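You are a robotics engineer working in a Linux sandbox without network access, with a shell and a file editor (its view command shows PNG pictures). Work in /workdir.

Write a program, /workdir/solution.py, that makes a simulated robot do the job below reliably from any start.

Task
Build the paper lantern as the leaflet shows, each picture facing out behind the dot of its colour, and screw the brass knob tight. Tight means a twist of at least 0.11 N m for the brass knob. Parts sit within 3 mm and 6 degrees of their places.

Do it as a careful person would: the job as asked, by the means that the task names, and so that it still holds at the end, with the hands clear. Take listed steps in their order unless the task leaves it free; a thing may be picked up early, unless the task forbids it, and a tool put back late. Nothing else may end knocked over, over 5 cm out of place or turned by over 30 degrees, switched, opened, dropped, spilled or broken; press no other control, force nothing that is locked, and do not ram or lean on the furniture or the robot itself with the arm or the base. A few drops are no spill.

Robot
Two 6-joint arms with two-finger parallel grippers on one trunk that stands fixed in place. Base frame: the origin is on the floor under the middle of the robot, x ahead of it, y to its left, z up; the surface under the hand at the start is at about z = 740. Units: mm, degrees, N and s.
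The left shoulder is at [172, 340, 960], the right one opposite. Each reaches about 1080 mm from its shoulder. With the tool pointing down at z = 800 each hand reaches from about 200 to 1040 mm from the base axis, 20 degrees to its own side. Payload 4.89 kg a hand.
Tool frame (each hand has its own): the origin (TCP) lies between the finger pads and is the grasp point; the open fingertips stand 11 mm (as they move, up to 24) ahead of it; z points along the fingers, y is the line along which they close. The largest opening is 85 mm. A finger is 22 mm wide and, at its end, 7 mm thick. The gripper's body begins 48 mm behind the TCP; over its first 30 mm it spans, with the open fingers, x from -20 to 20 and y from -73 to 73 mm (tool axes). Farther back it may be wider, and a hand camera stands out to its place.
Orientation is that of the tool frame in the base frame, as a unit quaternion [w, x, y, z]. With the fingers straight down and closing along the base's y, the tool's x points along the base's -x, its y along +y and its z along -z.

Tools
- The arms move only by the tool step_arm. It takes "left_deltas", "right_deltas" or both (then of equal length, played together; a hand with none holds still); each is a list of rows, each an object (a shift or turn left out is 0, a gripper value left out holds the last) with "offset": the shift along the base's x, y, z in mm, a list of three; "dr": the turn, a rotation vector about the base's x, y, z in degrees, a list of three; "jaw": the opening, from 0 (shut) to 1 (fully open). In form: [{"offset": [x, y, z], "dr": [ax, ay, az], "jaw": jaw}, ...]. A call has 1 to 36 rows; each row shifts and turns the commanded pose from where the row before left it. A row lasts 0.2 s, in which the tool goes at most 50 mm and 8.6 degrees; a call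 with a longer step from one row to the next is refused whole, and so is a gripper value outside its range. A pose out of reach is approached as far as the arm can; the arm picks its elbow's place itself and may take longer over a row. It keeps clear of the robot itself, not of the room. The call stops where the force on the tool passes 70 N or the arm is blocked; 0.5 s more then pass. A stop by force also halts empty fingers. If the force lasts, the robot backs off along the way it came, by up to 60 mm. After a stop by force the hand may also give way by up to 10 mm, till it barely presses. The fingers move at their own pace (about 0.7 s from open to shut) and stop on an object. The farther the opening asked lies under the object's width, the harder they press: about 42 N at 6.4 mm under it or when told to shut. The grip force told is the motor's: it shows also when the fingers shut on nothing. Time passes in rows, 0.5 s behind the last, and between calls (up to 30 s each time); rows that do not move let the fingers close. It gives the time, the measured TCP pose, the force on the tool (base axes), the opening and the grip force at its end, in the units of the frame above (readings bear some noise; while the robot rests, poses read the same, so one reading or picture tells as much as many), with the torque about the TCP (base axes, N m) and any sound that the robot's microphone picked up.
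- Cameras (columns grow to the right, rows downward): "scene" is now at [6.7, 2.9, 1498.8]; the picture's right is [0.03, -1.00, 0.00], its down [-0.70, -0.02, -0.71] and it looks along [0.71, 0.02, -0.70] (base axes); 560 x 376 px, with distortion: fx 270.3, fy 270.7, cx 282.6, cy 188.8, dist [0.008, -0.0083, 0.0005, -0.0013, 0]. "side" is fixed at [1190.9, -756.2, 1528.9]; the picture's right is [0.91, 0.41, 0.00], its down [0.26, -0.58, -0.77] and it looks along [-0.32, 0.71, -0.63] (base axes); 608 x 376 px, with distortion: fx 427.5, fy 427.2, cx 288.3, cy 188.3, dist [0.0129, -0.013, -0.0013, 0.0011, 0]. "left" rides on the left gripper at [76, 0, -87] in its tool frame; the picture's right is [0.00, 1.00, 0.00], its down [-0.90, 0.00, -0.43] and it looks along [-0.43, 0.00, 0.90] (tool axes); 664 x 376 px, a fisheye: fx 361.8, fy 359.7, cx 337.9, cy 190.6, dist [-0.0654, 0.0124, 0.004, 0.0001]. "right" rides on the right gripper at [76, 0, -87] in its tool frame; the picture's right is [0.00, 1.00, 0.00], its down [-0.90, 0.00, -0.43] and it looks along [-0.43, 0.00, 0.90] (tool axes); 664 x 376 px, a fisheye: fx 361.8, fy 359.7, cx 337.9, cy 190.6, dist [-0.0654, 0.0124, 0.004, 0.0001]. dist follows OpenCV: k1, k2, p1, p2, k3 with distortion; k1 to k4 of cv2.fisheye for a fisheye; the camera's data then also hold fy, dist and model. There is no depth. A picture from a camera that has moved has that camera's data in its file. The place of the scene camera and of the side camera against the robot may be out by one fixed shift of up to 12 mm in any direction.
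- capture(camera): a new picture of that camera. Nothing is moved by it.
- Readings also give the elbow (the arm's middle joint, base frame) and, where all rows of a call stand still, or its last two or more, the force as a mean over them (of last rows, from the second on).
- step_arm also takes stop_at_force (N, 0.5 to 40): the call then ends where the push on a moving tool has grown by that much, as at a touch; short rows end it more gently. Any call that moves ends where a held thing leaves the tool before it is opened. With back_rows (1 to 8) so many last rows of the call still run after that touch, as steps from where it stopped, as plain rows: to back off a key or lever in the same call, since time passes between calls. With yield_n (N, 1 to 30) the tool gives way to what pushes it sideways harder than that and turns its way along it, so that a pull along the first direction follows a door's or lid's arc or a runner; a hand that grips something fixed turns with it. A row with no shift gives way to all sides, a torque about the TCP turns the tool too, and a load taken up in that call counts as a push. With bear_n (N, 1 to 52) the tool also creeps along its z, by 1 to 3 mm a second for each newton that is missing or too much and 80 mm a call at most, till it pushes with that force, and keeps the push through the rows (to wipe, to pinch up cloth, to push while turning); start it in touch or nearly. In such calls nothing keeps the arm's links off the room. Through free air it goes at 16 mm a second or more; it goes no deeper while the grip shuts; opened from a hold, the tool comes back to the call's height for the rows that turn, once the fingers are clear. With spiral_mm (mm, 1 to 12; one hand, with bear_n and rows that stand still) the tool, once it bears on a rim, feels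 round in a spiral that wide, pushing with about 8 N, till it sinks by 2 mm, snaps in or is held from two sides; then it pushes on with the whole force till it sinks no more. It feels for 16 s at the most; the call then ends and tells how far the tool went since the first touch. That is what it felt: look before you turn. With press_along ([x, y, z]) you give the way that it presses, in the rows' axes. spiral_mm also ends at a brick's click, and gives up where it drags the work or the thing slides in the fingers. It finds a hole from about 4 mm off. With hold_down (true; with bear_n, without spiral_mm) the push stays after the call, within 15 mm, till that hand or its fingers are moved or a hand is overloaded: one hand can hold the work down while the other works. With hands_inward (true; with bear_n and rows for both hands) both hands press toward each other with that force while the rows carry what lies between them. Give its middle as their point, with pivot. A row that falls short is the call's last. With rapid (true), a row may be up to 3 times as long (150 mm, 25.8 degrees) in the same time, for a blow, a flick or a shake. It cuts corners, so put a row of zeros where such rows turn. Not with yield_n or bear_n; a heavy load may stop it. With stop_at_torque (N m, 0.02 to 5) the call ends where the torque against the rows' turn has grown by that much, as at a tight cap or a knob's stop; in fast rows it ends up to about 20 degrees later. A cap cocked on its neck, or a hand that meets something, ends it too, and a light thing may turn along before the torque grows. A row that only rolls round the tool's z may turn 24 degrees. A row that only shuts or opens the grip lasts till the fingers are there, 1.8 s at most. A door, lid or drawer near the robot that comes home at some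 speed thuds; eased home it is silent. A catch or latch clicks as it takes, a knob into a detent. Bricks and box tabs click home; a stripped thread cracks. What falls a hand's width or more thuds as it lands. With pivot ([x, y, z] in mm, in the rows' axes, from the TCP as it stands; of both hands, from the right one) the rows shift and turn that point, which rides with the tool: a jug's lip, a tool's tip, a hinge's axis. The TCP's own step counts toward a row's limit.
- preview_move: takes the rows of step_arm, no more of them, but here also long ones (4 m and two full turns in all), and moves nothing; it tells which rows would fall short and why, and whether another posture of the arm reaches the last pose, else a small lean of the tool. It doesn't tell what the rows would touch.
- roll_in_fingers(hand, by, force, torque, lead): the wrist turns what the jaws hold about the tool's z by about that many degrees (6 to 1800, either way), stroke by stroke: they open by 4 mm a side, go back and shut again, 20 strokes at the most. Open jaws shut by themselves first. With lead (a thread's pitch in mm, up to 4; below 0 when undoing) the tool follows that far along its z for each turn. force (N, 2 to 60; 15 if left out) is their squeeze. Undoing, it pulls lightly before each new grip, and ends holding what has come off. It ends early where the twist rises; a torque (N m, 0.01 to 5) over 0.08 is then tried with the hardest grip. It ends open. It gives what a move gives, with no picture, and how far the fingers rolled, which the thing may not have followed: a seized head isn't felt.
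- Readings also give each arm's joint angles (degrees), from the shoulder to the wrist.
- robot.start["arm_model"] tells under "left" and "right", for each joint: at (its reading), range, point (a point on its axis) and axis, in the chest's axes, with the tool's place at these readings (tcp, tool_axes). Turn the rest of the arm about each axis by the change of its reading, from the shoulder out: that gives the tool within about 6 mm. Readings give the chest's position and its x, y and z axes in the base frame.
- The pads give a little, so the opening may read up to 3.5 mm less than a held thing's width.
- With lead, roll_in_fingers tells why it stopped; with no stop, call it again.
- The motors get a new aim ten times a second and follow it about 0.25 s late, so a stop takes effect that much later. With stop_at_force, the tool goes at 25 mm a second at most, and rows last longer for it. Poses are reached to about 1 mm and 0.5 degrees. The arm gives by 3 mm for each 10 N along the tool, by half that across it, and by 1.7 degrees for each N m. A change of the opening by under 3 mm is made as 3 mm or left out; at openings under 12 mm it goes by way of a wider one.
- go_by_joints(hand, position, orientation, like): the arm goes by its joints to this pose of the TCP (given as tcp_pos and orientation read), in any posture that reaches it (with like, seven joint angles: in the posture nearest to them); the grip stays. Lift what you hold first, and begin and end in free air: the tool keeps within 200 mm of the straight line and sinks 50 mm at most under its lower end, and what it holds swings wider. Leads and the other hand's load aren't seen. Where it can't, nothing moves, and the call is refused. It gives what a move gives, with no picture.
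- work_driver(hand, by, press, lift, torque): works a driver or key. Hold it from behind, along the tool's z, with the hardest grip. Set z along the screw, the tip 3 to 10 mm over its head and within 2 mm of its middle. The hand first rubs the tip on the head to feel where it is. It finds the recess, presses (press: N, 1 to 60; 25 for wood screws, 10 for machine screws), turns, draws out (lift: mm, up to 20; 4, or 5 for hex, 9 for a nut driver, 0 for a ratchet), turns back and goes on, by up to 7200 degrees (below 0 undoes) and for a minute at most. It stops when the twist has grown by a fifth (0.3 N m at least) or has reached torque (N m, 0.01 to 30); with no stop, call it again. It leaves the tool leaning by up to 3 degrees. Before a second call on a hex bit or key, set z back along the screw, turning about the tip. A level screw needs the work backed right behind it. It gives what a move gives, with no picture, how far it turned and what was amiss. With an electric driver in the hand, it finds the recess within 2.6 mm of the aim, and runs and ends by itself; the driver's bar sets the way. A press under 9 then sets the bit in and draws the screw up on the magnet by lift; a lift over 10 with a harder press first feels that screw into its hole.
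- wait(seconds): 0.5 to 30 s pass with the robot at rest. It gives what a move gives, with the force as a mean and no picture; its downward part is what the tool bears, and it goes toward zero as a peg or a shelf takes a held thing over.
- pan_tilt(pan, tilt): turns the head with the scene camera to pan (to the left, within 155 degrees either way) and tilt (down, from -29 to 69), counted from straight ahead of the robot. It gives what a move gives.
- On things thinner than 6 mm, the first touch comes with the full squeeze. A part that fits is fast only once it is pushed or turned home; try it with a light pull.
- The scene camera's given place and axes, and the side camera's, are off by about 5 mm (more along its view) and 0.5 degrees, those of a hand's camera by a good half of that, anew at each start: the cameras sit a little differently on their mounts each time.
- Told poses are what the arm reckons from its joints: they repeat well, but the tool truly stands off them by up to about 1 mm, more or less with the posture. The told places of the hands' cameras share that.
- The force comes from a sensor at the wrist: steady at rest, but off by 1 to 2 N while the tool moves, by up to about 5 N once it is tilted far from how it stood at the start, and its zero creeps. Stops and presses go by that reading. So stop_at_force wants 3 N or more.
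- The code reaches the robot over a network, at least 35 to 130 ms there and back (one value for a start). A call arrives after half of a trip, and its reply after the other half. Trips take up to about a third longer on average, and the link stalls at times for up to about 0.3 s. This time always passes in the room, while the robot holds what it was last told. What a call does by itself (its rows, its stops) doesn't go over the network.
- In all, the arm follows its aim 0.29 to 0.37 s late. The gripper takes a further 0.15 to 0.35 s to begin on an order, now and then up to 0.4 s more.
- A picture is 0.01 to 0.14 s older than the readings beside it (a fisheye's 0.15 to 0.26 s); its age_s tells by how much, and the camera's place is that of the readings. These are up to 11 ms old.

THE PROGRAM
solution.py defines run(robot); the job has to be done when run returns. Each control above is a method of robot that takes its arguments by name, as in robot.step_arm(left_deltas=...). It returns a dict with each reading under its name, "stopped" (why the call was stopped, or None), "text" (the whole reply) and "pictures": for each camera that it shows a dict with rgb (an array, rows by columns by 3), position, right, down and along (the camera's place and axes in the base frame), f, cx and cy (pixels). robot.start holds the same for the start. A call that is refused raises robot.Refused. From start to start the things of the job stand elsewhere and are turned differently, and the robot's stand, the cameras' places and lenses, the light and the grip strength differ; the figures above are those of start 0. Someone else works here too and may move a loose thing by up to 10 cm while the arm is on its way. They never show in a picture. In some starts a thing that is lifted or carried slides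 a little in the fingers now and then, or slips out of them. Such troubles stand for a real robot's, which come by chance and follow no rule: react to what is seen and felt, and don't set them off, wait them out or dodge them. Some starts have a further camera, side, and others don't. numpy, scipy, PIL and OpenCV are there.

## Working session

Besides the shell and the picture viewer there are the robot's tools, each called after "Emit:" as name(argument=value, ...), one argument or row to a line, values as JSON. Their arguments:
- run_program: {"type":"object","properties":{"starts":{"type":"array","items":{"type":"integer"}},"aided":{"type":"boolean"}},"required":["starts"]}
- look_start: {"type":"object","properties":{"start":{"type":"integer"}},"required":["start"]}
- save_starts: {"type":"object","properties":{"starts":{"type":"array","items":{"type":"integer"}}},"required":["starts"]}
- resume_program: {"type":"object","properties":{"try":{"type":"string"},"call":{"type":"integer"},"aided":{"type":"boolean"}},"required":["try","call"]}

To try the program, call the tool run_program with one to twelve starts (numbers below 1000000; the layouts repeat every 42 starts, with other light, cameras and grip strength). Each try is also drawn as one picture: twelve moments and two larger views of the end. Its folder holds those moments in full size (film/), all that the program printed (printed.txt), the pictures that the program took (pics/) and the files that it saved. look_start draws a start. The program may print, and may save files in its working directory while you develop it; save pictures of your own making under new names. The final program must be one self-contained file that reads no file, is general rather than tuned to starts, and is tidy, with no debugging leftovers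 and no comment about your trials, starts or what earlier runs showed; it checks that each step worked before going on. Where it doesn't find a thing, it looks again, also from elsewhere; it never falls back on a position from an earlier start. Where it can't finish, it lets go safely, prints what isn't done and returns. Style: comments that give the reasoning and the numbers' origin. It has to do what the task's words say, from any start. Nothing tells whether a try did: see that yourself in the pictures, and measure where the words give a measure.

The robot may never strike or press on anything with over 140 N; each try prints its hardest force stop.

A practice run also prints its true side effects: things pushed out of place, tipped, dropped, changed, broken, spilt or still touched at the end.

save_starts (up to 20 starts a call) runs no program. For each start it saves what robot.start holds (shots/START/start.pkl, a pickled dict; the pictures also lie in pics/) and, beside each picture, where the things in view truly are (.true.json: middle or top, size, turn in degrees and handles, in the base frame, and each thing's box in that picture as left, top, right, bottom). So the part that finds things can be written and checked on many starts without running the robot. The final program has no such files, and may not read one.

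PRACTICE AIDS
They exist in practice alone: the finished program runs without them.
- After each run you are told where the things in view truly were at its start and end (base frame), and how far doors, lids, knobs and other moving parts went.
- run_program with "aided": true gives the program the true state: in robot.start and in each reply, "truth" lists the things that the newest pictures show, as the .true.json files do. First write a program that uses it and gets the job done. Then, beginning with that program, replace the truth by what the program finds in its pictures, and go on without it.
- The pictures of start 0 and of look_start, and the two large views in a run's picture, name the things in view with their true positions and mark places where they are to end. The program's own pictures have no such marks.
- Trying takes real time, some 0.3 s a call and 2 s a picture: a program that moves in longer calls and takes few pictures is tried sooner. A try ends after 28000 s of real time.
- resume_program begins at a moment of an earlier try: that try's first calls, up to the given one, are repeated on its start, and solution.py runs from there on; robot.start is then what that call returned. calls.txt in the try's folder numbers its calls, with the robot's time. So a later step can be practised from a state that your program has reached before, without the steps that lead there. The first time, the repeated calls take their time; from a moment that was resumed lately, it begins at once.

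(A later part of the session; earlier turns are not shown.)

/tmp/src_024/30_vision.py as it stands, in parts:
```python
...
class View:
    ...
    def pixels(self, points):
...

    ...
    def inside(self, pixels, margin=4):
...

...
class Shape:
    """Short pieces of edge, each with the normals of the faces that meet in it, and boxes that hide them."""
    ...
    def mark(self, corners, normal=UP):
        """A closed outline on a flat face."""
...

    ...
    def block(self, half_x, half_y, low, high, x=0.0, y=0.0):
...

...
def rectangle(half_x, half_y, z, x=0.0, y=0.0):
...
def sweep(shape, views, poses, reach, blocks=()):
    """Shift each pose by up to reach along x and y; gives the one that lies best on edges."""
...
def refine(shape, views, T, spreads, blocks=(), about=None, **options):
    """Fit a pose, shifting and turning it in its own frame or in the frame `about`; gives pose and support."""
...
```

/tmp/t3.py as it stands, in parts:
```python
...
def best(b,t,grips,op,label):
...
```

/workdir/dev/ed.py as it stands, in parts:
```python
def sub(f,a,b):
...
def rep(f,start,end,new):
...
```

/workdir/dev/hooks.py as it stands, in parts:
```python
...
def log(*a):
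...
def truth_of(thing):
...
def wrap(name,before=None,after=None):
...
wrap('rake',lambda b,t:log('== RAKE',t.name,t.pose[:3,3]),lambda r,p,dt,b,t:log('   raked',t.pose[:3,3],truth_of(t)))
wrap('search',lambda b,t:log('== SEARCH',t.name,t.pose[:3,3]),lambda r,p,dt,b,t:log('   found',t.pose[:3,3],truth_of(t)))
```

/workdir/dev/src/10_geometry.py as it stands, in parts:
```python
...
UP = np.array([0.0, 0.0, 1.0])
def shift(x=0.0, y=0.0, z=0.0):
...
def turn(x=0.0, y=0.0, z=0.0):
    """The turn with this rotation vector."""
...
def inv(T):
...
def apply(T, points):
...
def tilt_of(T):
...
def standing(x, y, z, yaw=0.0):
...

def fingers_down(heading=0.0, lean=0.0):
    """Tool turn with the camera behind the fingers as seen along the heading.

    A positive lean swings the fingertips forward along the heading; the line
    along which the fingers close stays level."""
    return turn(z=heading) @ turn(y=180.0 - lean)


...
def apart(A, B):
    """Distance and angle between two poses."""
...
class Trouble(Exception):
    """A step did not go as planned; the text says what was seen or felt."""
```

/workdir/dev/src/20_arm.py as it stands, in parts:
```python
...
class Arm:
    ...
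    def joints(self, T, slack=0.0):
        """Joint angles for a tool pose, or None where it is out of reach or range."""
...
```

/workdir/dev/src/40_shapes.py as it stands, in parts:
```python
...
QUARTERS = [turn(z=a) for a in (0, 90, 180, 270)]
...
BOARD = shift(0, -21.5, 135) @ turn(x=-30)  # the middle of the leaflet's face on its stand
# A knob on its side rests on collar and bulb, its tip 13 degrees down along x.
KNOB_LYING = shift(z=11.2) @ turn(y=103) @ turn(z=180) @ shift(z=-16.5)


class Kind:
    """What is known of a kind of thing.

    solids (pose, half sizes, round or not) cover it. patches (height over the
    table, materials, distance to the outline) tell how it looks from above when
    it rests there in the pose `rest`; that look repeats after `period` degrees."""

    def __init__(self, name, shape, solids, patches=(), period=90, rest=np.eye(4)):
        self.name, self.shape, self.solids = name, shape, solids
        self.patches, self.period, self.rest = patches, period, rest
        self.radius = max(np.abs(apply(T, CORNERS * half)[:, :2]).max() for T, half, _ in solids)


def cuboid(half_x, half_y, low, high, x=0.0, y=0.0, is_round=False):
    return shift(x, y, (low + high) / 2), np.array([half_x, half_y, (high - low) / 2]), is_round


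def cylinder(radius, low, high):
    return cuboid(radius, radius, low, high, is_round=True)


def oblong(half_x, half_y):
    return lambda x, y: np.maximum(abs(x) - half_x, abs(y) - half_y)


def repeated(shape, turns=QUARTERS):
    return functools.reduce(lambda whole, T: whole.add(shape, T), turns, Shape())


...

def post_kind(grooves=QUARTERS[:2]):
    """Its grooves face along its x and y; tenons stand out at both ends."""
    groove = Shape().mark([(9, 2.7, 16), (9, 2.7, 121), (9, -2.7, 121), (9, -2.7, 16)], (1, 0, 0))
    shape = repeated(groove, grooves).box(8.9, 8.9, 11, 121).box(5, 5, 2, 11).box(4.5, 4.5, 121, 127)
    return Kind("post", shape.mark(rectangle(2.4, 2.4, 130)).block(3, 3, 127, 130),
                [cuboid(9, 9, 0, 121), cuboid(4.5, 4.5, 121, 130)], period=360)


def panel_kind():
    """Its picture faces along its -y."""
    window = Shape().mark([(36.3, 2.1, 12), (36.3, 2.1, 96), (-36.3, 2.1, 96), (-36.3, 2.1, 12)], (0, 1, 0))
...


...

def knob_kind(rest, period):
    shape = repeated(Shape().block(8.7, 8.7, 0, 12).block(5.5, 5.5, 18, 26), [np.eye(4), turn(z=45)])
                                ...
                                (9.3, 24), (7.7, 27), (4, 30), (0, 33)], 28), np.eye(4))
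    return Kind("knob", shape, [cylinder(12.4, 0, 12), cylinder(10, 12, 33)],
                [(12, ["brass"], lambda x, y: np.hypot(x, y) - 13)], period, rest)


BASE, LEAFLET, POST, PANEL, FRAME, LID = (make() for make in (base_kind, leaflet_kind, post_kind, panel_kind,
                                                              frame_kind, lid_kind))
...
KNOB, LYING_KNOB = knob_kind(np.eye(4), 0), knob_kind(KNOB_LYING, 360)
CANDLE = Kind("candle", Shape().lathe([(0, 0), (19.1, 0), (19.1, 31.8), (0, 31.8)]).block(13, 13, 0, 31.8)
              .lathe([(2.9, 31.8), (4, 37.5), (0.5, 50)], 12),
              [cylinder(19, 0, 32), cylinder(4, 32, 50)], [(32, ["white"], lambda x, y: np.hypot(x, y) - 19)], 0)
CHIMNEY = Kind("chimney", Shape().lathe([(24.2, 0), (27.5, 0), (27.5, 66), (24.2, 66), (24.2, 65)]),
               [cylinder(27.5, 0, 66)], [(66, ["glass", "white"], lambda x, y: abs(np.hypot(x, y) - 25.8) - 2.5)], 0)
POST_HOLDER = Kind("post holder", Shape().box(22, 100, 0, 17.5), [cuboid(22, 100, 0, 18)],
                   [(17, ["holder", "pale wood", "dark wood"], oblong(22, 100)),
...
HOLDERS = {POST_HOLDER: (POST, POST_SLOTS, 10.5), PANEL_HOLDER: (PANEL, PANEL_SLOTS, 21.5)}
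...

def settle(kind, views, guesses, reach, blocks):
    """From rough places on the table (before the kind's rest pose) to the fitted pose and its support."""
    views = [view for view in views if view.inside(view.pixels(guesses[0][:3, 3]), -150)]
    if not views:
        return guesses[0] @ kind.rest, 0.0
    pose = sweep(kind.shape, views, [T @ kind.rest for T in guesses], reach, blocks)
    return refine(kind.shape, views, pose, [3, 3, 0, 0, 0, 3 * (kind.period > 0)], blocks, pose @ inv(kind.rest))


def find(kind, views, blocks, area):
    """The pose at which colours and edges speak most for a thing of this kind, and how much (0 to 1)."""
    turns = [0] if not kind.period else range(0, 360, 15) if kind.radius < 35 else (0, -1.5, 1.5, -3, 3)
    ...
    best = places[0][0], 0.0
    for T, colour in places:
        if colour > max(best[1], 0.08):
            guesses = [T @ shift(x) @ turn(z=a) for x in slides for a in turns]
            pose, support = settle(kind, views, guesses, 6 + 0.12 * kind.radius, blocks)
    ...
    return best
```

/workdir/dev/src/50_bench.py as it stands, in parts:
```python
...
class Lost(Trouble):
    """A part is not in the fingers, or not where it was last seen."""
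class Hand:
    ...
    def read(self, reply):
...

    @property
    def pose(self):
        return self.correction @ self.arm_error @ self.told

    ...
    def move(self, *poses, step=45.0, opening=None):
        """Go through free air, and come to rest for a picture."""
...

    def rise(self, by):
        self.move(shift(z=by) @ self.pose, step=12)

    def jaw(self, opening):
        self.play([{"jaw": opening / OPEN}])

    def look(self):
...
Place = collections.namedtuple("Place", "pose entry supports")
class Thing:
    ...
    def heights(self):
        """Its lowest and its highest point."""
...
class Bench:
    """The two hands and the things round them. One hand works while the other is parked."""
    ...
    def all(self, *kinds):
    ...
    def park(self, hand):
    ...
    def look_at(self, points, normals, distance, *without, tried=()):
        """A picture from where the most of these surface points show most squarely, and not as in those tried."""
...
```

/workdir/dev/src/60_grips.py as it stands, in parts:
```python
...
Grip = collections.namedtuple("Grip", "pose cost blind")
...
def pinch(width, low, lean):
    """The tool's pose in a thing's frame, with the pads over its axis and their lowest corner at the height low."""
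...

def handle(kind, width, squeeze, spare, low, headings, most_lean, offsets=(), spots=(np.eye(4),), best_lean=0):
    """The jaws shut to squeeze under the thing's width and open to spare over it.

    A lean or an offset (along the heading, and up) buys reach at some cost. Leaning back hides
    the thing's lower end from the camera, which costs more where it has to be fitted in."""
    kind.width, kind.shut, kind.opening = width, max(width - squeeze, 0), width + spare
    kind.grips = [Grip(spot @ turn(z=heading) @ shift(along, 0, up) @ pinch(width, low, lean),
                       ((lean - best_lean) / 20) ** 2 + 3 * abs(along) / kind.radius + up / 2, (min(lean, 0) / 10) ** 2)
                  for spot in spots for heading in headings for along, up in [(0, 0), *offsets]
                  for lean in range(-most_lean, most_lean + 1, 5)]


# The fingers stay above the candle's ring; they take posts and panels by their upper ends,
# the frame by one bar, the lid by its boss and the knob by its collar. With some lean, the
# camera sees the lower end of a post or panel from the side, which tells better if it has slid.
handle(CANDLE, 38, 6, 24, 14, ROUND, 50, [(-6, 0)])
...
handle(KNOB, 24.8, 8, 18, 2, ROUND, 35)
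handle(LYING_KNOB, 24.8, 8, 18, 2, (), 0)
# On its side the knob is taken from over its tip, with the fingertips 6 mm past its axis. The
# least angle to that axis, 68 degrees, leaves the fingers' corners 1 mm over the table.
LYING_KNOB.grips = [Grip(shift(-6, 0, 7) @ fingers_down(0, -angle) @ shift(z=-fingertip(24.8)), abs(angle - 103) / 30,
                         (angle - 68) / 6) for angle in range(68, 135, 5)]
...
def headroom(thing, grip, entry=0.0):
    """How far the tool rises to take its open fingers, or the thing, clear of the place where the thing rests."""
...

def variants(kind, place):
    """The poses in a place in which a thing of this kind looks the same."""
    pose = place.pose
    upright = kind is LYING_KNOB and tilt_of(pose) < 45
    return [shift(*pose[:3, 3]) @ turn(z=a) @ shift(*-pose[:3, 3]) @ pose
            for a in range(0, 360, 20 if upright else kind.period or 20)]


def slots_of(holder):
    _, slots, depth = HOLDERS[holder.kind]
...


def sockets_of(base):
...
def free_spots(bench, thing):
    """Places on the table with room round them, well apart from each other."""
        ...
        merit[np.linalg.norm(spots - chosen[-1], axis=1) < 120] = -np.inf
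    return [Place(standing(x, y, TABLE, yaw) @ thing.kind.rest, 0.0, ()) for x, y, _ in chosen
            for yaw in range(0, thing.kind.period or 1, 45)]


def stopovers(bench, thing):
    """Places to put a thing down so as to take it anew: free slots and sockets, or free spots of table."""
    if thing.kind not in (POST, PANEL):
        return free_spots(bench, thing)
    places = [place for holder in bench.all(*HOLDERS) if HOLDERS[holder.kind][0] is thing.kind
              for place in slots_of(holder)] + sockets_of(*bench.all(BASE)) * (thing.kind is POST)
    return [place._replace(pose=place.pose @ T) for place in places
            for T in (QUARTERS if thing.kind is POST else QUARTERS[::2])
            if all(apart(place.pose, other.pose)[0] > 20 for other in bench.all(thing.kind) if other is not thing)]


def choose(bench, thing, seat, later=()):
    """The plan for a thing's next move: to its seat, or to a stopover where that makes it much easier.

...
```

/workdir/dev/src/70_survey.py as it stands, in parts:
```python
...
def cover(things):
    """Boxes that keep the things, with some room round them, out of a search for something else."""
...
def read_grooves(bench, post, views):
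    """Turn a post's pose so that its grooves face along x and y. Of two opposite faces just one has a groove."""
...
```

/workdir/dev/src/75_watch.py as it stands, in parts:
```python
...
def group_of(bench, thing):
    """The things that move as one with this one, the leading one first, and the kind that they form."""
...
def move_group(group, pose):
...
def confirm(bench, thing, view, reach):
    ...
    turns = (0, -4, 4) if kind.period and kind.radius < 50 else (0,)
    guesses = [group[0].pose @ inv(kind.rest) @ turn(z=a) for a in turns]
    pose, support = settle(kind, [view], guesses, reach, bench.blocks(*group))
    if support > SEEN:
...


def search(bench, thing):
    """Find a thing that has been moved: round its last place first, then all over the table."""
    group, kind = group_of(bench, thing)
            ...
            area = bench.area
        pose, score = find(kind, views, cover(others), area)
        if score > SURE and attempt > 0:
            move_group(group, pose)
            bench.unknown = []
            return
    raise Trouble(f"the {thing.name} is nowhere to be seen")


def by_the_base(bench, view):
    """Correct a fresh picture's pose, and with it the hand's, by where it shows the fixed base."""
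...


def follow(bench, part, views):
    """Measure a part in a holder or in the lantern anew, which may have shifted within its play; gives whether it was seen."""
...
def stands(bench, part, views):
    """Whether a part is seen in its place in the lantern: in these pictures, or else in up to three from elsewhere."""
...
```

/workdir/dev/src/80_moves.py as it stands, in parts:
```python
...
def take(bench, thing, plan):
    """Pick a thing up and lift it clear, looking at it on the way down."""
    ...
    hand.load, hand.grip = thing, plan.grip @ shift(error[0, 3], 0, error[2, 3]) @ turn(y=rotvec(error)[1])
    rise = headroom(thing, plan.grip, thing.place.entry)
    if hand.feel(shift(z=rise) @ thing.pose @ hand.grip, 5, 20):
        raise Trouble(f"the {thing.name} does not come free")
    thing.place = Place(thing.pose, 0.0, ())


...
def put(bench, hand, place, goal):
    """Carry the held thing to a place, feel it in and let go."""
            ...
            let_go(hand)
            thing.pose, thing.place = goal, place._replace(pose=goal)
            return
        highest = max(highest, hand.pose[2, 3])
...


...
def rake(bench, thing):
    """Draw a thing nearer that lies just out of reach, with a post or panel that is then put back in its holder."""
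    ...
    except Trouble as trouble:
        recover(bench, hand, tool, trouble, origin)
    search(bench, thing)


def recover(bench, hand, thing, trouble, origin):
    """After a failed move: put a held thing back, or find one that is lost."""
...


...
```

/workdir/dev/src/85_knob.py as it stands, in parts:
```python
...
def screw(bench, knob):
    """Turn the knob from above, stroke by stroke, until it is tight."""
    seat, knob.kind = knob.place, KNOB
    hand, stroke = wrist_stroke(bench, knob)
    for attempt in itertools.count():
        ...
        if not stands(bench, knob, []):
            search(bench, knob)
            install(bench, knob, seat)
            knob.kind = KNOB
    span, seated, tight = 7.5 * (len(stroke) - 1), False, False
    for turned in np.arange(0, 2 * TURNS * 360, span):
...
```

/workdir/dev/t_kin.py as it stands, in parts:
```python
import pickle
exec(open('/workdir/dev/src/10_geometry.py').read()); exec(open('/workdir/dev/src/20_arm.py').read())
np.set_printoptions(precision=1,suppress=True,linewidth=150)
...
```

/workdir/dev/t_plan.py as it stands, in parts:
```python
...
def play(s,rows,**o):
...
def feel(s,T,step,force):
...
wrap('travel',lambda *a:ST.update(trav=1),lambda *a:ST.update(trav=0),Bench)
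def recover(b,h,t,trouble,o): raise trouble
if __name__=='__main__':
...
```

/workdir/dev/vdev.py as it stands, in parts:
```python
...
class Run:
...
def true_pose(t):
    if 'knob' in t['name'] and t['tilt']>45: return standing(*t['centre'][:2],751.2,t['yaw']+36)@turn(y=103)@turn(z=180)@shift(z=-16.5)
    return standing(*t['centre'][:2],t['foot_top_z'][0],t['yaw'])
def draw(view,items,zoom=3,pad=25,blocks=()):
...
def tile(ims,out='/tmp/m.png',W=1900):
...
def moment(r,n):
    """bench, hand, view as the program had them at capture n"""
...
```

View /tmp/m.png

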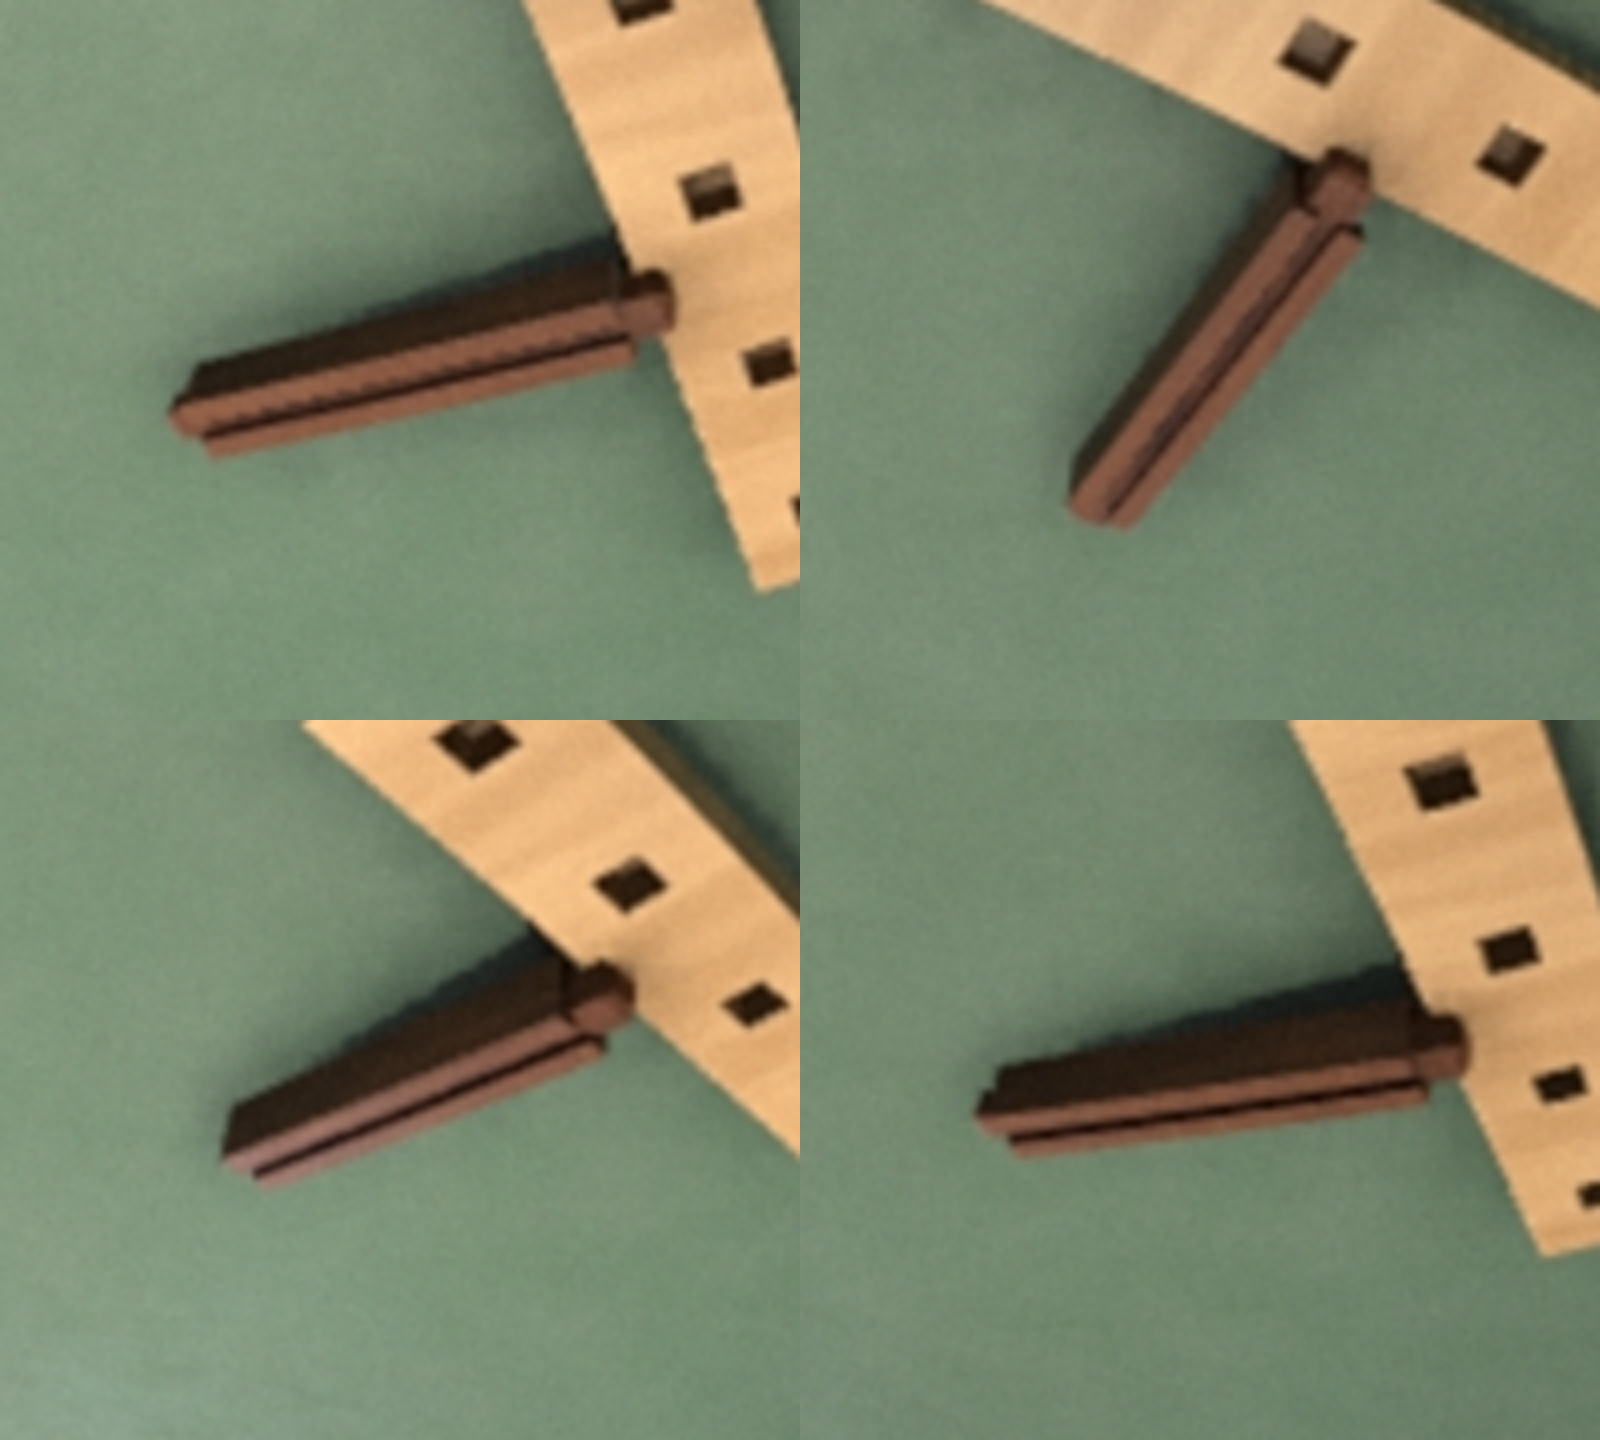

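```bash
cd /workdir/dev; cat > /tmp/e.py <<'EOF'
from ed import *
# kinds
sub('40_shapes.py','''# A knob on its side rests on collar and bulb, its tip 13 degrees down along x.
KNOB_LYING = shift(z=11.2) @ turn(y=103) @ turn(z=180) @ shift(z=-16.5)
''','')
rep('40_shapes.py','''    solids (pose, half sizes, round or not) cover it.''','def cuboid','''    solids (pose, half sizes, round or not) cover it. patches (height over the
    table, materials, distance to the outline) tell how it looks from above when
    it rests there in one of the poses `rests`; that look repeats after `period` degrees."""

    def __init__(self, name, shape, solids, patches=(), period=90, rests=(np.eye(4),)):
        self.name, self.shape, self.solids = name, shape, solids
        self.patches, self.period, self.rests = patches, period, rests
        self.radius = max(np.abs(apply(rests[0] @ T, CORNERS * half)[:, :2]).max() for T, half, _ in solids)
        self.upright, self.forms = self, [self]

    def on_its_side(self, middle, height, patch, pitches=(0,)):
        """The same kind lying along x with its middle at that height; of several pitches, all but the first are propped up."""
        lift = middle * abs(np.sin(np.radians(pitches)) - np.sin(np.radians(pitches[0])))
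        rests = [shift(z=height + up) @ turn(y=90 + pitch) @ shift(z=-middle) for pitch, up in zip(pitches, lift)]
        lying = Kind(self.name, self.shape, self.solids, [patch], 360, rests)
        lying.upright, lying.forms = self, self.forms
        self.forms.append(lying)
        return lying


''')
sub('40_shapes.py','''def repeated(''','''def disc(radius):
    return lambda x, y: np.hypot(x, y) - radius


def repeated(''')
rep('40_shapes.py','def post_kind','def panel_kind','''TENONS = (Shape().box(5, 5, 2, 11).box(4.5, 4.5, 121, 127).mark(rectangle(2.4, 2.4, 130)).block(3, 3, 127, 130)
          .block(8.9, 8.9, 11, 121))


def post_kind(grooves=QUARTERS[:2]):
    """Its grooves face along its x and y; tenons stand out at both ends."""
    groove = Shape().mark([(9, 2.7, 16), (9, 2.7, 121), (9, -2.7, 121), (9, -2.7, 16)], (1, 0, 0))
    return Kind("post", repeated(groove, grooves).box(8.9, 8.9, 11, 121).add(TENONS, np.eye(4)),
                [cuboid(9, 9, 0, 121), cuboid(4.5, 4.5, 121, 130)], period=360 if grooves else 90)


''')
sub('40_shapes.py','def knob_kind(rest, period):','def knob_kind():')
sub('40_shapes.py','''[cylinder(12.4, 0, 12), cylinder(10, 12, 33)],
                [(12, ["brass"], lambda x, y: np.hypot(x, y) - 13)], period, rest)''','''[cylinder(12.4, 0, 12), cylinder(10, 12, 33)], [(12, ["brass"], disc(13))], 0)''')
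rep('40_shapes.py','BASE, LEAFLET, POST, PANEL','CANDLE = Kind','''BASE, LEAFLET, POST, PANEL, FRAME, LID, KNOB = (make() for make in (
    base_kind, leaflet_kind, post_kind, panel_kind, frame_kind, lid_kind, knob_kind))
PLAIN_POST = post_kind(grooves=())  # stands for a post until its grooves have been seen
''')
sub('40_shapes.py','''[(32, ["white"], lambda x, y: np.hypot(x, y) - 19)]''','''[(32, ["white"], disc(19))]''')
sub('40_shapes.py','''POST_HOLDER = Kind''','''# The knob lies on collar and bulb, its tip 13 degrees down. A fallen post may lie with one end on something.
LYING_KNOB = KNOB.on_its_side(16.5, 11.2, KNOB.patches[0], [13])
LYING_CANDLE = CANDLE.on_its_side(16, 19, (28, ["white"], disc(17)))
LYING_CHIMNEY = CHIMNEY.on_its_side(33, 27.5, (40, ["glass", "white"], disc(27)))
LYING_POST = PLAIN_POST.on_its_side(66, 9, (18, ["dark wood"], oblong(58, 9)), [0, -7, 7, -14, 14, -21, 21])
POST.forms = LYING_POST.forms = [LYING_POST]
POST_HOLDER = Kind''')
rep('40_shapes.py','def settle(','def find(','''def settle(kind, views, guesses, reach, blocks):
    """From rough poses on the table to the fitted pose and its support."""
    views = [view for view in views if view.inside(view.pixels(guesses[0][:3, 3]), -150)]
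    if not views:
        return guesses[0], 0.0
    pose, propped = sweep(kind.shape, views, guesses, reach, blocks), 2 * (len(kind.rests) > 1)
    return refine(kind.shape, views, pose, [3, 3, propped, propped, propped, 3 * (kind.period > 0)], blocks,
                  shift(*pose[:3, 3]))


''')
sub('40_shapes.py','''guesses = [T @ shift(x) @ turn(z=a) for x in slides for a in turns]''','''guesses = [T @ shift(x) @ turn(z=a) @ rest for x in slides for a in turns for rest in kind.rests]''')
sub('10_geometry.py','''def fingers_down''','''def yawed(T, angle):
    """The pose turned about the upright line through its origin."""
    return standing(*T[:3, 3], angle) @ shift(*-T[:3, 3]) @ T


def fingers_down''')
# grips
rep('60_grips.py','def handle(','# The fingers stay above','''def handle(kind, width, squeeze, spare, low, headings, most_lean, offsets=(), spots=(np.eye(4),), best_lean=0):
    """The jaws shut to squeeze under the thing's width and open to spare over it.

    A lean or an offset (along the heading, and up) buys reach at some cost. Leaning back hides
    the thing's lower end from the camera, which costs more where it has to be fitted in."""
    kind.width, kind.shut, kind.opening, kind.grips = width, max(width - squeeze, 0), width + spare, []
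    for spot, heading, (along, up), lean in itertools.product(spots, headings, [(0, 0), *offsets],
                                                              range(-most_lean, most_lean + 1, 5)):
        pose = inv(kind.rests[0]) @ spot @ turn(z=heading) @ shift(along, 0, up) @ pinch(width, low, lean)
        upright_lean = np.degrees(np.arctan2(-pose[2, 0], -pose[2, 2]))
        kind.grips.append(Grip(pose, ((lean - best_lean) / 20) ** 2 + 3 * abs(along) / kind.radius + up / 2,
                               ((upright_lean - np.clip(upright_lean, 0, most_lean)) / 10) ** 2))


''')
sub('60_grips.py','''handle(LYING_KNOB, 24.8''','''handle(LYING_CANDLE, 38, 6, 24, 5, (0, 180), 55, spots=[shift(9)])
handle(LYING_CHIMNEY, 55, 5, 24, 13, (0, 180), 55, spots=[shift(19)])
handle(LYING_POST, 18, 8, 13, 2, (0, 180), 55, spots=[shift(36)])
handle(LYING_KNOB, 24.8''')
sub('60_grips.py','''Grip(shift(-6, 0, 7) @ fingers_down(0, -angle)''','''Grip(shift(6, 0, 7) @ fingers_down(180, -angle)''')
rep('60_grips.py','def variants','def slots_of','''def variants(kind, place):
    """The poses in a place in which a thing of this kind looks the same."""
    period = (kind.upright if tilt_of(place.pose) < 45 else kind).period
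    return [yawed(place.pose, angle) for angle in range(0, 360, period or 20)]


''')
sub('60_grips.py','thing.kind.rest, 0.0','thing.kind.rests[0], 0.0')
rep('60_grips.py','def stopovers','def choose','''def stopovers(bench, thing):
    """Places to put a thing down so as to take it anew: free slots and sockets, or free spots of table."""
    kind = POST if thing.kind is LYING_POST else thing.kind
    places = [place for holder in bench.all(*HOLDERS) if HOLDERS[holder.kind][0] is kind
              for place in slots_of(holder)] + sockets_of(*bench.all(BASE)) * (kind is POST)
    places = [place._replace(pose=place.pose @ T) for place in places for T in (QUARTERS if kind is POST else QUARTERS[::2])
              if all(apart(place.pose, other.pose)[0] > 20 for other in bench.all(kind) if other is not thing)]
    return places if thing.kind in (POST, PANEL) else places + free_spots(bench, thing)


''')
# watch
sub('75_watch.py','''    guesses = [group[0].pose @ inv(kind.rest) @ turn(z=a) for a in turns]
    pose, support = settle(kind, [view], guesses, reach, bench.blocks(*group))''','''    pose, support = settle(kind, [view], [yawed(group[0].pose, a) for a in turns], reach, bench.blocks(*group))''')
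sub('75_watch.py','''    """Find a thing that has been moved: round its last place first, then all over the table."""''','''    """Find a thing that has been moved or has fallen: round its last place first, then all over the table."""''')
sub('75_watch.py','''        pose, score = find(kind, views, cover(others), area)
        if score > SURE and attempt > 0:
            move_group(group, pose)
            bench.unknown = []
            return
    raise Trouble(f"the {thing.name} is nowhere to be seen")
''','''        pose, score, form = max(((*find(form, views, cover(others), area), form) for form in kind.forms),
                                key=lambda option: option[1])
        if score > SURE and attempt > 0:
            move_group(group, pose)
            if len(group) == 1:
                thing.kind, thing.place = form, Place(pose, 0.0, ())
            bench.unknown = []
            return
    raise Trouble(f"the {thing.name} is nowhere to be seen")


def tell_ends(bench, post):
    """Turn a lying post's pose end for end if need be: the tenon at its foot is 2 mm longer, and blunt."""
    flip, blocks = shift(z=66) @ turn(x=180) @ shift(z=-66), bench.blocks(post)
    shaft, views, votes = Shape().box(8.9, 8.9, 11, 121), [], 0.0
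    while abs(votes) < 0.3 and len(views) < 5:
        views.append(bench.look_at(apply(post.pose, [(-9, 0, 0), (-9, 0, 130)]), UP, 190, post, tried=views))
        pose = sweep(shaft, views[-1:], [post.pose], 4, blocks)
        pose, _ = refine(shaft, views[-1:], pose, [1, 1, 2, 1, 1, 1], blocks)
        kept, flipped = (refine(TENONS, views[-1:], T, [0.2, 0.2, 0.2, 0, 0, 0], blocks, reaches=[1.5])[1]
                         for T in (pose, pose @ flip))
        votes += kept - flipped
    if votes < 0:
        post.pose = post.pose @ flip @ turn(z=0)
''')
# moves
sub('80_moves.py','''    rise = headroom(thing, plan.grip, thing.place.entry)
    if hand.feel(shift(z=rise) @ thing.pose @ hand.grip, 5, 20):
        raise Trouble(f"the {thing.name} does not come free")
    thing.place = Place(thing.pose, 0.0, ())
''','''    rise, thing.place = headroom(thing, plan.grip, thing.place.entry), Place(thing.pose, 0.0, ())
    if hand.feel(shift(z=rise) @ thing.pose @ hand.grip, 5, 20):
        raise Trouble(f"the {thing.name} does not come free")
''')
sub('80_moves.py','''            thing.pose, thing.place = goal, place._replace(pose=goal)
''','''            thing.rest_in(place._replace(pose=goal))
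''')
sub('50_bench.py','''    @property
    def solids(self):''','''    def rest_in(self, place):
        self.pose, self.place = place.pose, place
        if tilt_of(place.pose) < 45:
            self.kind = self.kind.upright

    @property
    def solids(self):''')
sub('50_bench.py','''    def rise(self, by):
        self.move(''','''    def rise(self, by):
        """Go straight up, as far as the arm can."""
        while by > 0 and self.arm.joints(shift(z=by) @ self.pose, 3.0) is None:
            by = max(by - 5, 0)
        self.move(''')
rep('80_moves.py','def recover(',None,'''def recover(bench, hand, thing, trouble, origin, target):
    """After a failed move from one place to another: put a held thing back, or find one that is lost."""
    print(f"Trying again: {trouble}.")
    if hand.load:
        try:
            put(bench, hand, origin, origin.pose)
        except Lost as further:
            trouble = further
    if not isinstance(trouble, Lost):
        return
    hand.jaw(thing.kind.opening)
    hand.rise(np.clip(thing.heights[1] + 50 - hand.pose[2, 3], 20, max(TABLE + 230 - hand.pose[2, 3], 20)))
    if len(group_of(bench, thing)[0]) == 1:
        kind, spot = thing.kind, thing.pose[:2, 3]
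        for place in (origin, target):
            # Over the mouth of a place it may just have slid in.
            if place.supports and np.linalg.norm(place.pose[:2, 3] - spot) < 15:
                thing.rest_in(place)
                if stands(bench, thing, []):
                    return
        thing.kind = kind
        thing.rest_in(Place(standing(*spot, TABLE) @ kind.rests[0], 0.0, ()))
    search(bench, thing)
    if thing.kind is LYING_POST:
        tell_ends(bench, thing)


def install(bench, thing, seat, later=()):
    """Bring a thing to its seat and see that it stands there. With `later`, only as far as a stopover."""
    for _ in range(10):
        plan = choose(bench, thing, seat, later)
        if not plan.hand:
            rake(bench, thing)
            continue
        if later and plan.place is seat:
            return
        origin = thing.place._replace(pose=thing.pose)
        try:
            take(bench, thing, plan)
            put(bench, plan.hand, plan.place, plan.goal)
            if plan.place is seat:
                view = by_the_base(bench, plan.hand.look())
                for support in seat.supports:
                    if support.kind is not BASE:
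                        follow(bench, support, [view])
                if not stands(bench, thing, [view]):
                    raise Lost(f"the {thing.name} is not seen in its place")
        except Trouble as trouble:
            recover(bench, plan.hand, thing, trouble, origin, plan.place._replace(pose=plan.goal))
        if thing.kind is PLAIN_POST:
            read_grooves(bench, thing, [])
        for goal in variants(thing.kind, seat):
            if thing.place.supports == seat.supports and np.all(np.less(apart(thing.pose, goal), 10)):
                thing.place = seat._replace(pose=goal)
                return
    raise Trouble(f"the {thing.name} could not be put in")
''')
sub('80_moves.py','recover(bench, hand, tool, trouble, origin)','recover(bench, hand, tool, trouble, origin, origin)')
sub('85_knob.py','''    seat, knob.kind = knob.place, KNOB
''','')
sub('85_knob.py','''            search(bench, knob)
            install(bench, knob, seat)
            knob.kind = KNOB
''','''            seat = knob.place
            search(bench, knob)
            install(bench, knob, seat)
''')
sub('75_watch.py','post.pose = post.pose @ flip @ turn(z=0)','post.pose = post.pose @ flip')
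EOF
PYTHONPATH=. python /tmp/e.py; grep -n '\.rest\b\|KNOB_LYING' src/*.py *.py | cut -c1-120
sed -i 's/@turn(y=103)@turn(z=180)@shift(z=-16.5)/@turn(y=103)@shift(z=-16.5)/' vdev.py; sed -i 's/def recover(b,h,t,trouble,o)/def recover(b,h,t,trouble,*o)/' t_plan.py
OMP_NUM_THREADS=1 python t_plan.py 3 35
cat > /tmp/c.py <<'EOF'
exec(open('/workdir/dev/vdev.py').read())
r=Run('026_start1045'); vs=[]
for n in (220,222,224,226):
    b,h,v=moment(r,n); vs.append(v); post=max(b.all(POST),key=lambda t:t.pose[2,3])
    t0=time.time(); pose,score=find(LYING_POST,vs,cover([t for t in b.things if t is not post]),(700,1000,300,600))
    print(apply(pose,(0,0,65)),tilt_of(pose),pose[:3,2],pose[:3,0],score,time.time()-t0)
flip, blocks = shift(z=66) @ turn(x=180) @ shift(z=-66), b.blocks(post); shaft=Shape().box(8.9, 8.9, 11, 121)
for v in vs:
    p = sweep(shaft, [v], [pose], 4, blocks); p,s=refine(shaft,[v],p,[1,1,2,1,1,1],blocks)
    print(s,[refine(TENONS,[v],T,[.2,.2,.2,0,0,0],blocks,reaches=[1.5])[1] for T in (p,p@flip)])
tile([draw(v,[(POST.shape,pose)],4,15) for v in vs],W=1700)
EOF
python /tmp/c.py
```

```text
[861.95 426.54 750.73] 88.92503109011393 [-0.31  0.95  0.02] [ 0.01  0.02 -1.  ] 0.5538052965306534 0.4653787612915039
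[856.45 430.18 756.71] 84.46694975702673 [-0.36  0.93  0.1 ] [-0.02  0.1  -1.  ] 0.6267848530049784 0.485917329788208
[860.17 430.14 746.97] 92.40900600021097 [-0.33  0.94 -0.04] [-0.   -0.05 -1.  ] 0.4336849818574976 0.8672077655792236
[857.35 429.61 755.33] 84.33701244775702 [-0.36  0.93  0.1 ] [-0.02  0.1  -1.  ] 0.4925103702444653 0.622830867767334
0.7787777021461414 [np.float64(0.3473693946185083), np.float64(0.5780558519612639)]
0.8295330891272868 [np.float64(0.2653276865977396), np.float64(0.4656246117050733)]
0.7892838715559367 [np.float64(0.30841227157611023), np.float64(0.47485561003438287)]
0.7873746787209578 [np.float64(0.35168216363122984), np.float64(0.5707718722717904)]Traceback (most recent call last):
  File "/workdir/dev/t_plan.py", line 75, in <module>
    try: build(b,dots,[]); [b.park(h) for h in b.hands]
         ~~~~~^^^^^^^^^^^
  File "/workdir/dev/src/89_job.py", line 37, in build
    screw(bench, knob)
    ~~~~~^^^^^^^^^^^^^
  File "/workdir/dev/src/85_knob.py", line 95, in screw
    knob.place = seat._replace(pose=knob.pose)
                 ^^^^
UnboundLocalError: cannot access local variable 'seat' where it is not associated with a value
```

```bash
cd /workdir/dev; cat > /tmp/e.py <<'EOF'
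from ed import *
sub('85_knob.py','knob.place = seat._replace','knob.place = knob.place._replace')
sub('40_shapes.py','''    for T, colour in places:
        if colour > max(best[1], 0.08):
            guesses = [T @ shift(x) @ turn(z=a) @ rest for x in slides for a in turns for rest in kind.rests]''','''    for (T, colour), rest in itertools.product(places, kind.rests):
        if colour > max(best[1], 0.08):
            guesses = [T @ shift(x) @ turn(z=a) @ rest for x in slides for a in turns]''')
sub('40_shapes.py','''        lift = middle * abs(''','''        lift = 0.85 * middle * abs(''')
rep('75_watch.py','def tell_ends','def by_the_base','''def tell_ends(bench, post):
    """Measure a lying post closely, and which end is its foot: the tenon there is 2 mm longer, and blunt."""
    flip, blocks = shift(z=66) @ turn(x=180) @ shift(z=-66), bench.blocks(post)
    shaft, views, votes = Shape().box(8.9, 8.9, 11, 121), [], 0.0
    while len(views) < 2 or abs(votes) < 0.3 and len(views) < 5:
        views.append(bench.look_at(apply(post.pose, [(-9, 0, 0), (-9, 0, 130)]), UP, 210, post, tried=views))
        pose, _ = refine(shaft, views[-1:], sweep(shaft, views[-1:], [post.pose], 4, blocks), [1, 1, 2, 1, 1, 1], blocks)
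        kept, flipped = (refine(TENONS, views[-1:], T, [0.2, 0.2, 0.2, 0, 0, 0], blocks, reaches=[1.5])[1]
                         for T in (pose, pose @ flip))
        votes += kept - flipped  # about 0.2 in a good picture
    post.pose, _ = settle(LYING_POST, views, [post.pose @ flip if votes < 0 else post.pose], 4, blocks)


''')
EOF
PYTHONPATH=. python /tmp/e.py; python /tmp/c.py;  (OMP_NUM_THREADS=1 python t_plan.py 3 12 > /tmp/a.txt 2>&1 &  OMP_NUM_THREADS=1 python t_plan.py 35 40 > /tmp/b.txt 2>&1; wait); cat /tmp/a.txt /tmp/b.txt; ls ../runs/026_start1045/state*; grep -n '' ../runs/026_start1045/calls.txt | sed -n 205,219p | cut -c1-120
```

```text
[861.95 426.54 750.73] 88.92503109011393 [-0.31  0.95  0.02] [ 0.01  0.02 -1.  ] 0.5538052965306534 0.542332649230957
[856.45 430.18 756.71] 84.46694975702673 [-0.36  0.93  0.1 ] [-0.02  0.1  -1.  ] 0.6267848530049784 0.5985736846923828
[857.56 428.62 755.49] 82.70486817727722 [-0.38  0.92  0.13] [-0.04  0.12 -0.99] 0.5825948904639195 0.7008204460144043
[857.61 428.54 755.51] 82.55186790469345 [-0.38  0.92  0.13] [-0.04  0.13 -0.99] 0.553695308512923 0.8172290325164795
0.8267192279370256 [np.float64(0.349921139828586), np.float64(0.5440353028411533)]
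0.8097939988597843 [np.float64(0.3551884029316215), np.float64(0.633702090117999)]
0.780053222762153 [np.float64(0.3004141683680346), np.float64(0.5917111311530897)]
0.7912594515748692 [np.float64(0.3365444262277172), np.float64(0.5347573537399629)]
3 750,-100 kn:l-77* ca:l0 ch:l5 po:r10 po:l10 po:l10 po:l10 gr:r15 pu:r15 re:r15 ye:r15 fr:r5 li:r0 kn:l-68 screw:l0/270 gap 22 rows 3401 14s
12 850,-50 pu:r10 [raked [1013.  -90.]] fr:r30* ca:l5 ch:l25 po:l25 po:l15 po:l10 po:l10 gr:r10 pu:r15 re:r15 ye:r30 fr:r0 li:l10 kn:r-68 screw:r0/270 gap 20 rows 3744 34s
35 900,-50 po:l15 [raked [1016. -144.]] ca:r30 ch:l15 po:l15 po:r15 po:l25 po:l10 po:l20 gr:r15 pu:r15 re:r20 ye:r15* ye:r50 fr:r5 li:l20 kn:l-68 screw:r20/120 gap 7 rows 4337 25s
40 900,-100 ye:r10 [raked [1038. -286.]] kn:l-77* ca:r5 ch:r15 po:l15 po:r15 po:l35 po:l15 po:l25 gr:r15 pu:r15 re:r15 ye:r15* ye:r50 fr:r25 li:r5 kn:r-68 screw:r10/120 gap 16 rows 4537 32s
../runs/026_start1045/state_0083.pkl
../runs/026_start1045/state_0084.pkl
../runs/026_start1045/state_0112.pkl
../runs/026_start1045/state_0113.pkl
../runs/026_start1045/state_0131.pkl
../runs/026_start1045/state_0148.pkl
../runs/026_start1045/state_0171.pkl
../runs/026_start1045/state_0189.pkl
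../runs/026_start1045/state_0207.pkl
205:205 436.0 s step_arm
206:206 436.1 s capture
207:207 437.2 s step_arm
208:208 442.1 s step_arm
209:209 442.2 s capture
210:210 443.6 s step_arm
211:211 446.8 s step_arm
212:212 446.9 s capture
213:213 448.3 s step_arm
214:214 449.9 s step_arm
215:215 453.2 s step_arm
216:216 455.6 s step_arm
217:217 457.3 s step_arm
218:218 459.7 s step_arm
219:219 462.2 s step_arm
```

```bash
cd /workdir/dev; cat > p_drop.py <<'EOF'
# practice only: let things fall on purpose to try the recovery
import random
rng=random.Random(os.getcwd())
TODROP={'post':2,'candle':1,'chimney':1,'frame':1,'lid':1,'knob':1}
_travel=Bench.travel
def travel(b,hand,T,opening=None):
    t=hand.load
    if t and TODROP.get(t.name) and t is not STATE.get('dropped'):
        TODROP[t.name]-=1; STATE['dropped']=t
        b.park(b.hands[hand is b.hands[0]]); hand.correction=np.eye(4); rows=hand.rows(b.way(hand,T)); k=rng.randrange(max(len(rows)-4,1))
        rows=rows[:k+4][:35]; rows[min(k,31)]['jaw']=min((t.kind.width+9)/85,1); log('DROP',t.name,'row',k); hand.play(rows+[{'jaw':t.kind.shut/85}])
    return _travel(b,hand,T,opening)
Bench.travel=travel
_install=install
def install(b,t,seat,later=()):
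    if t.kind is PANEL: return
    try: _install(b,t,seat,later)
    except Trouble as e:
        print('GAVE UP',t.name,e); log('GAVE UP',t.name,e)
        if t.name in('post','frame','lid') or any(h.load for h in b.hands): raise
        b.unknown=[]
screw=inspect=lambda *a:None
EOF
cat >> hooks.py <<'EOF'
wrap('tell_ends',after=lambda r,p,dt,b,t:log('   ends tilt %.0f'%tilt_of(t.pose),truth_of(t)))
EOF
sed -i "s/log('   found',t.pose\[:3,3\],truth_of(t))/log('   found',NK[t.kind],t.pose[:3,3],truth_of(t))/" hooks.py
echo '{"checkpoints":true,"patch":"/workdir/dev/p_drop.py"}' > cfg.json; cd ../runs; du -sh .; df -h . | tail -1
```

```text
2.8G	.
/dev/vda        252G  4.4G   77G   6% /
```

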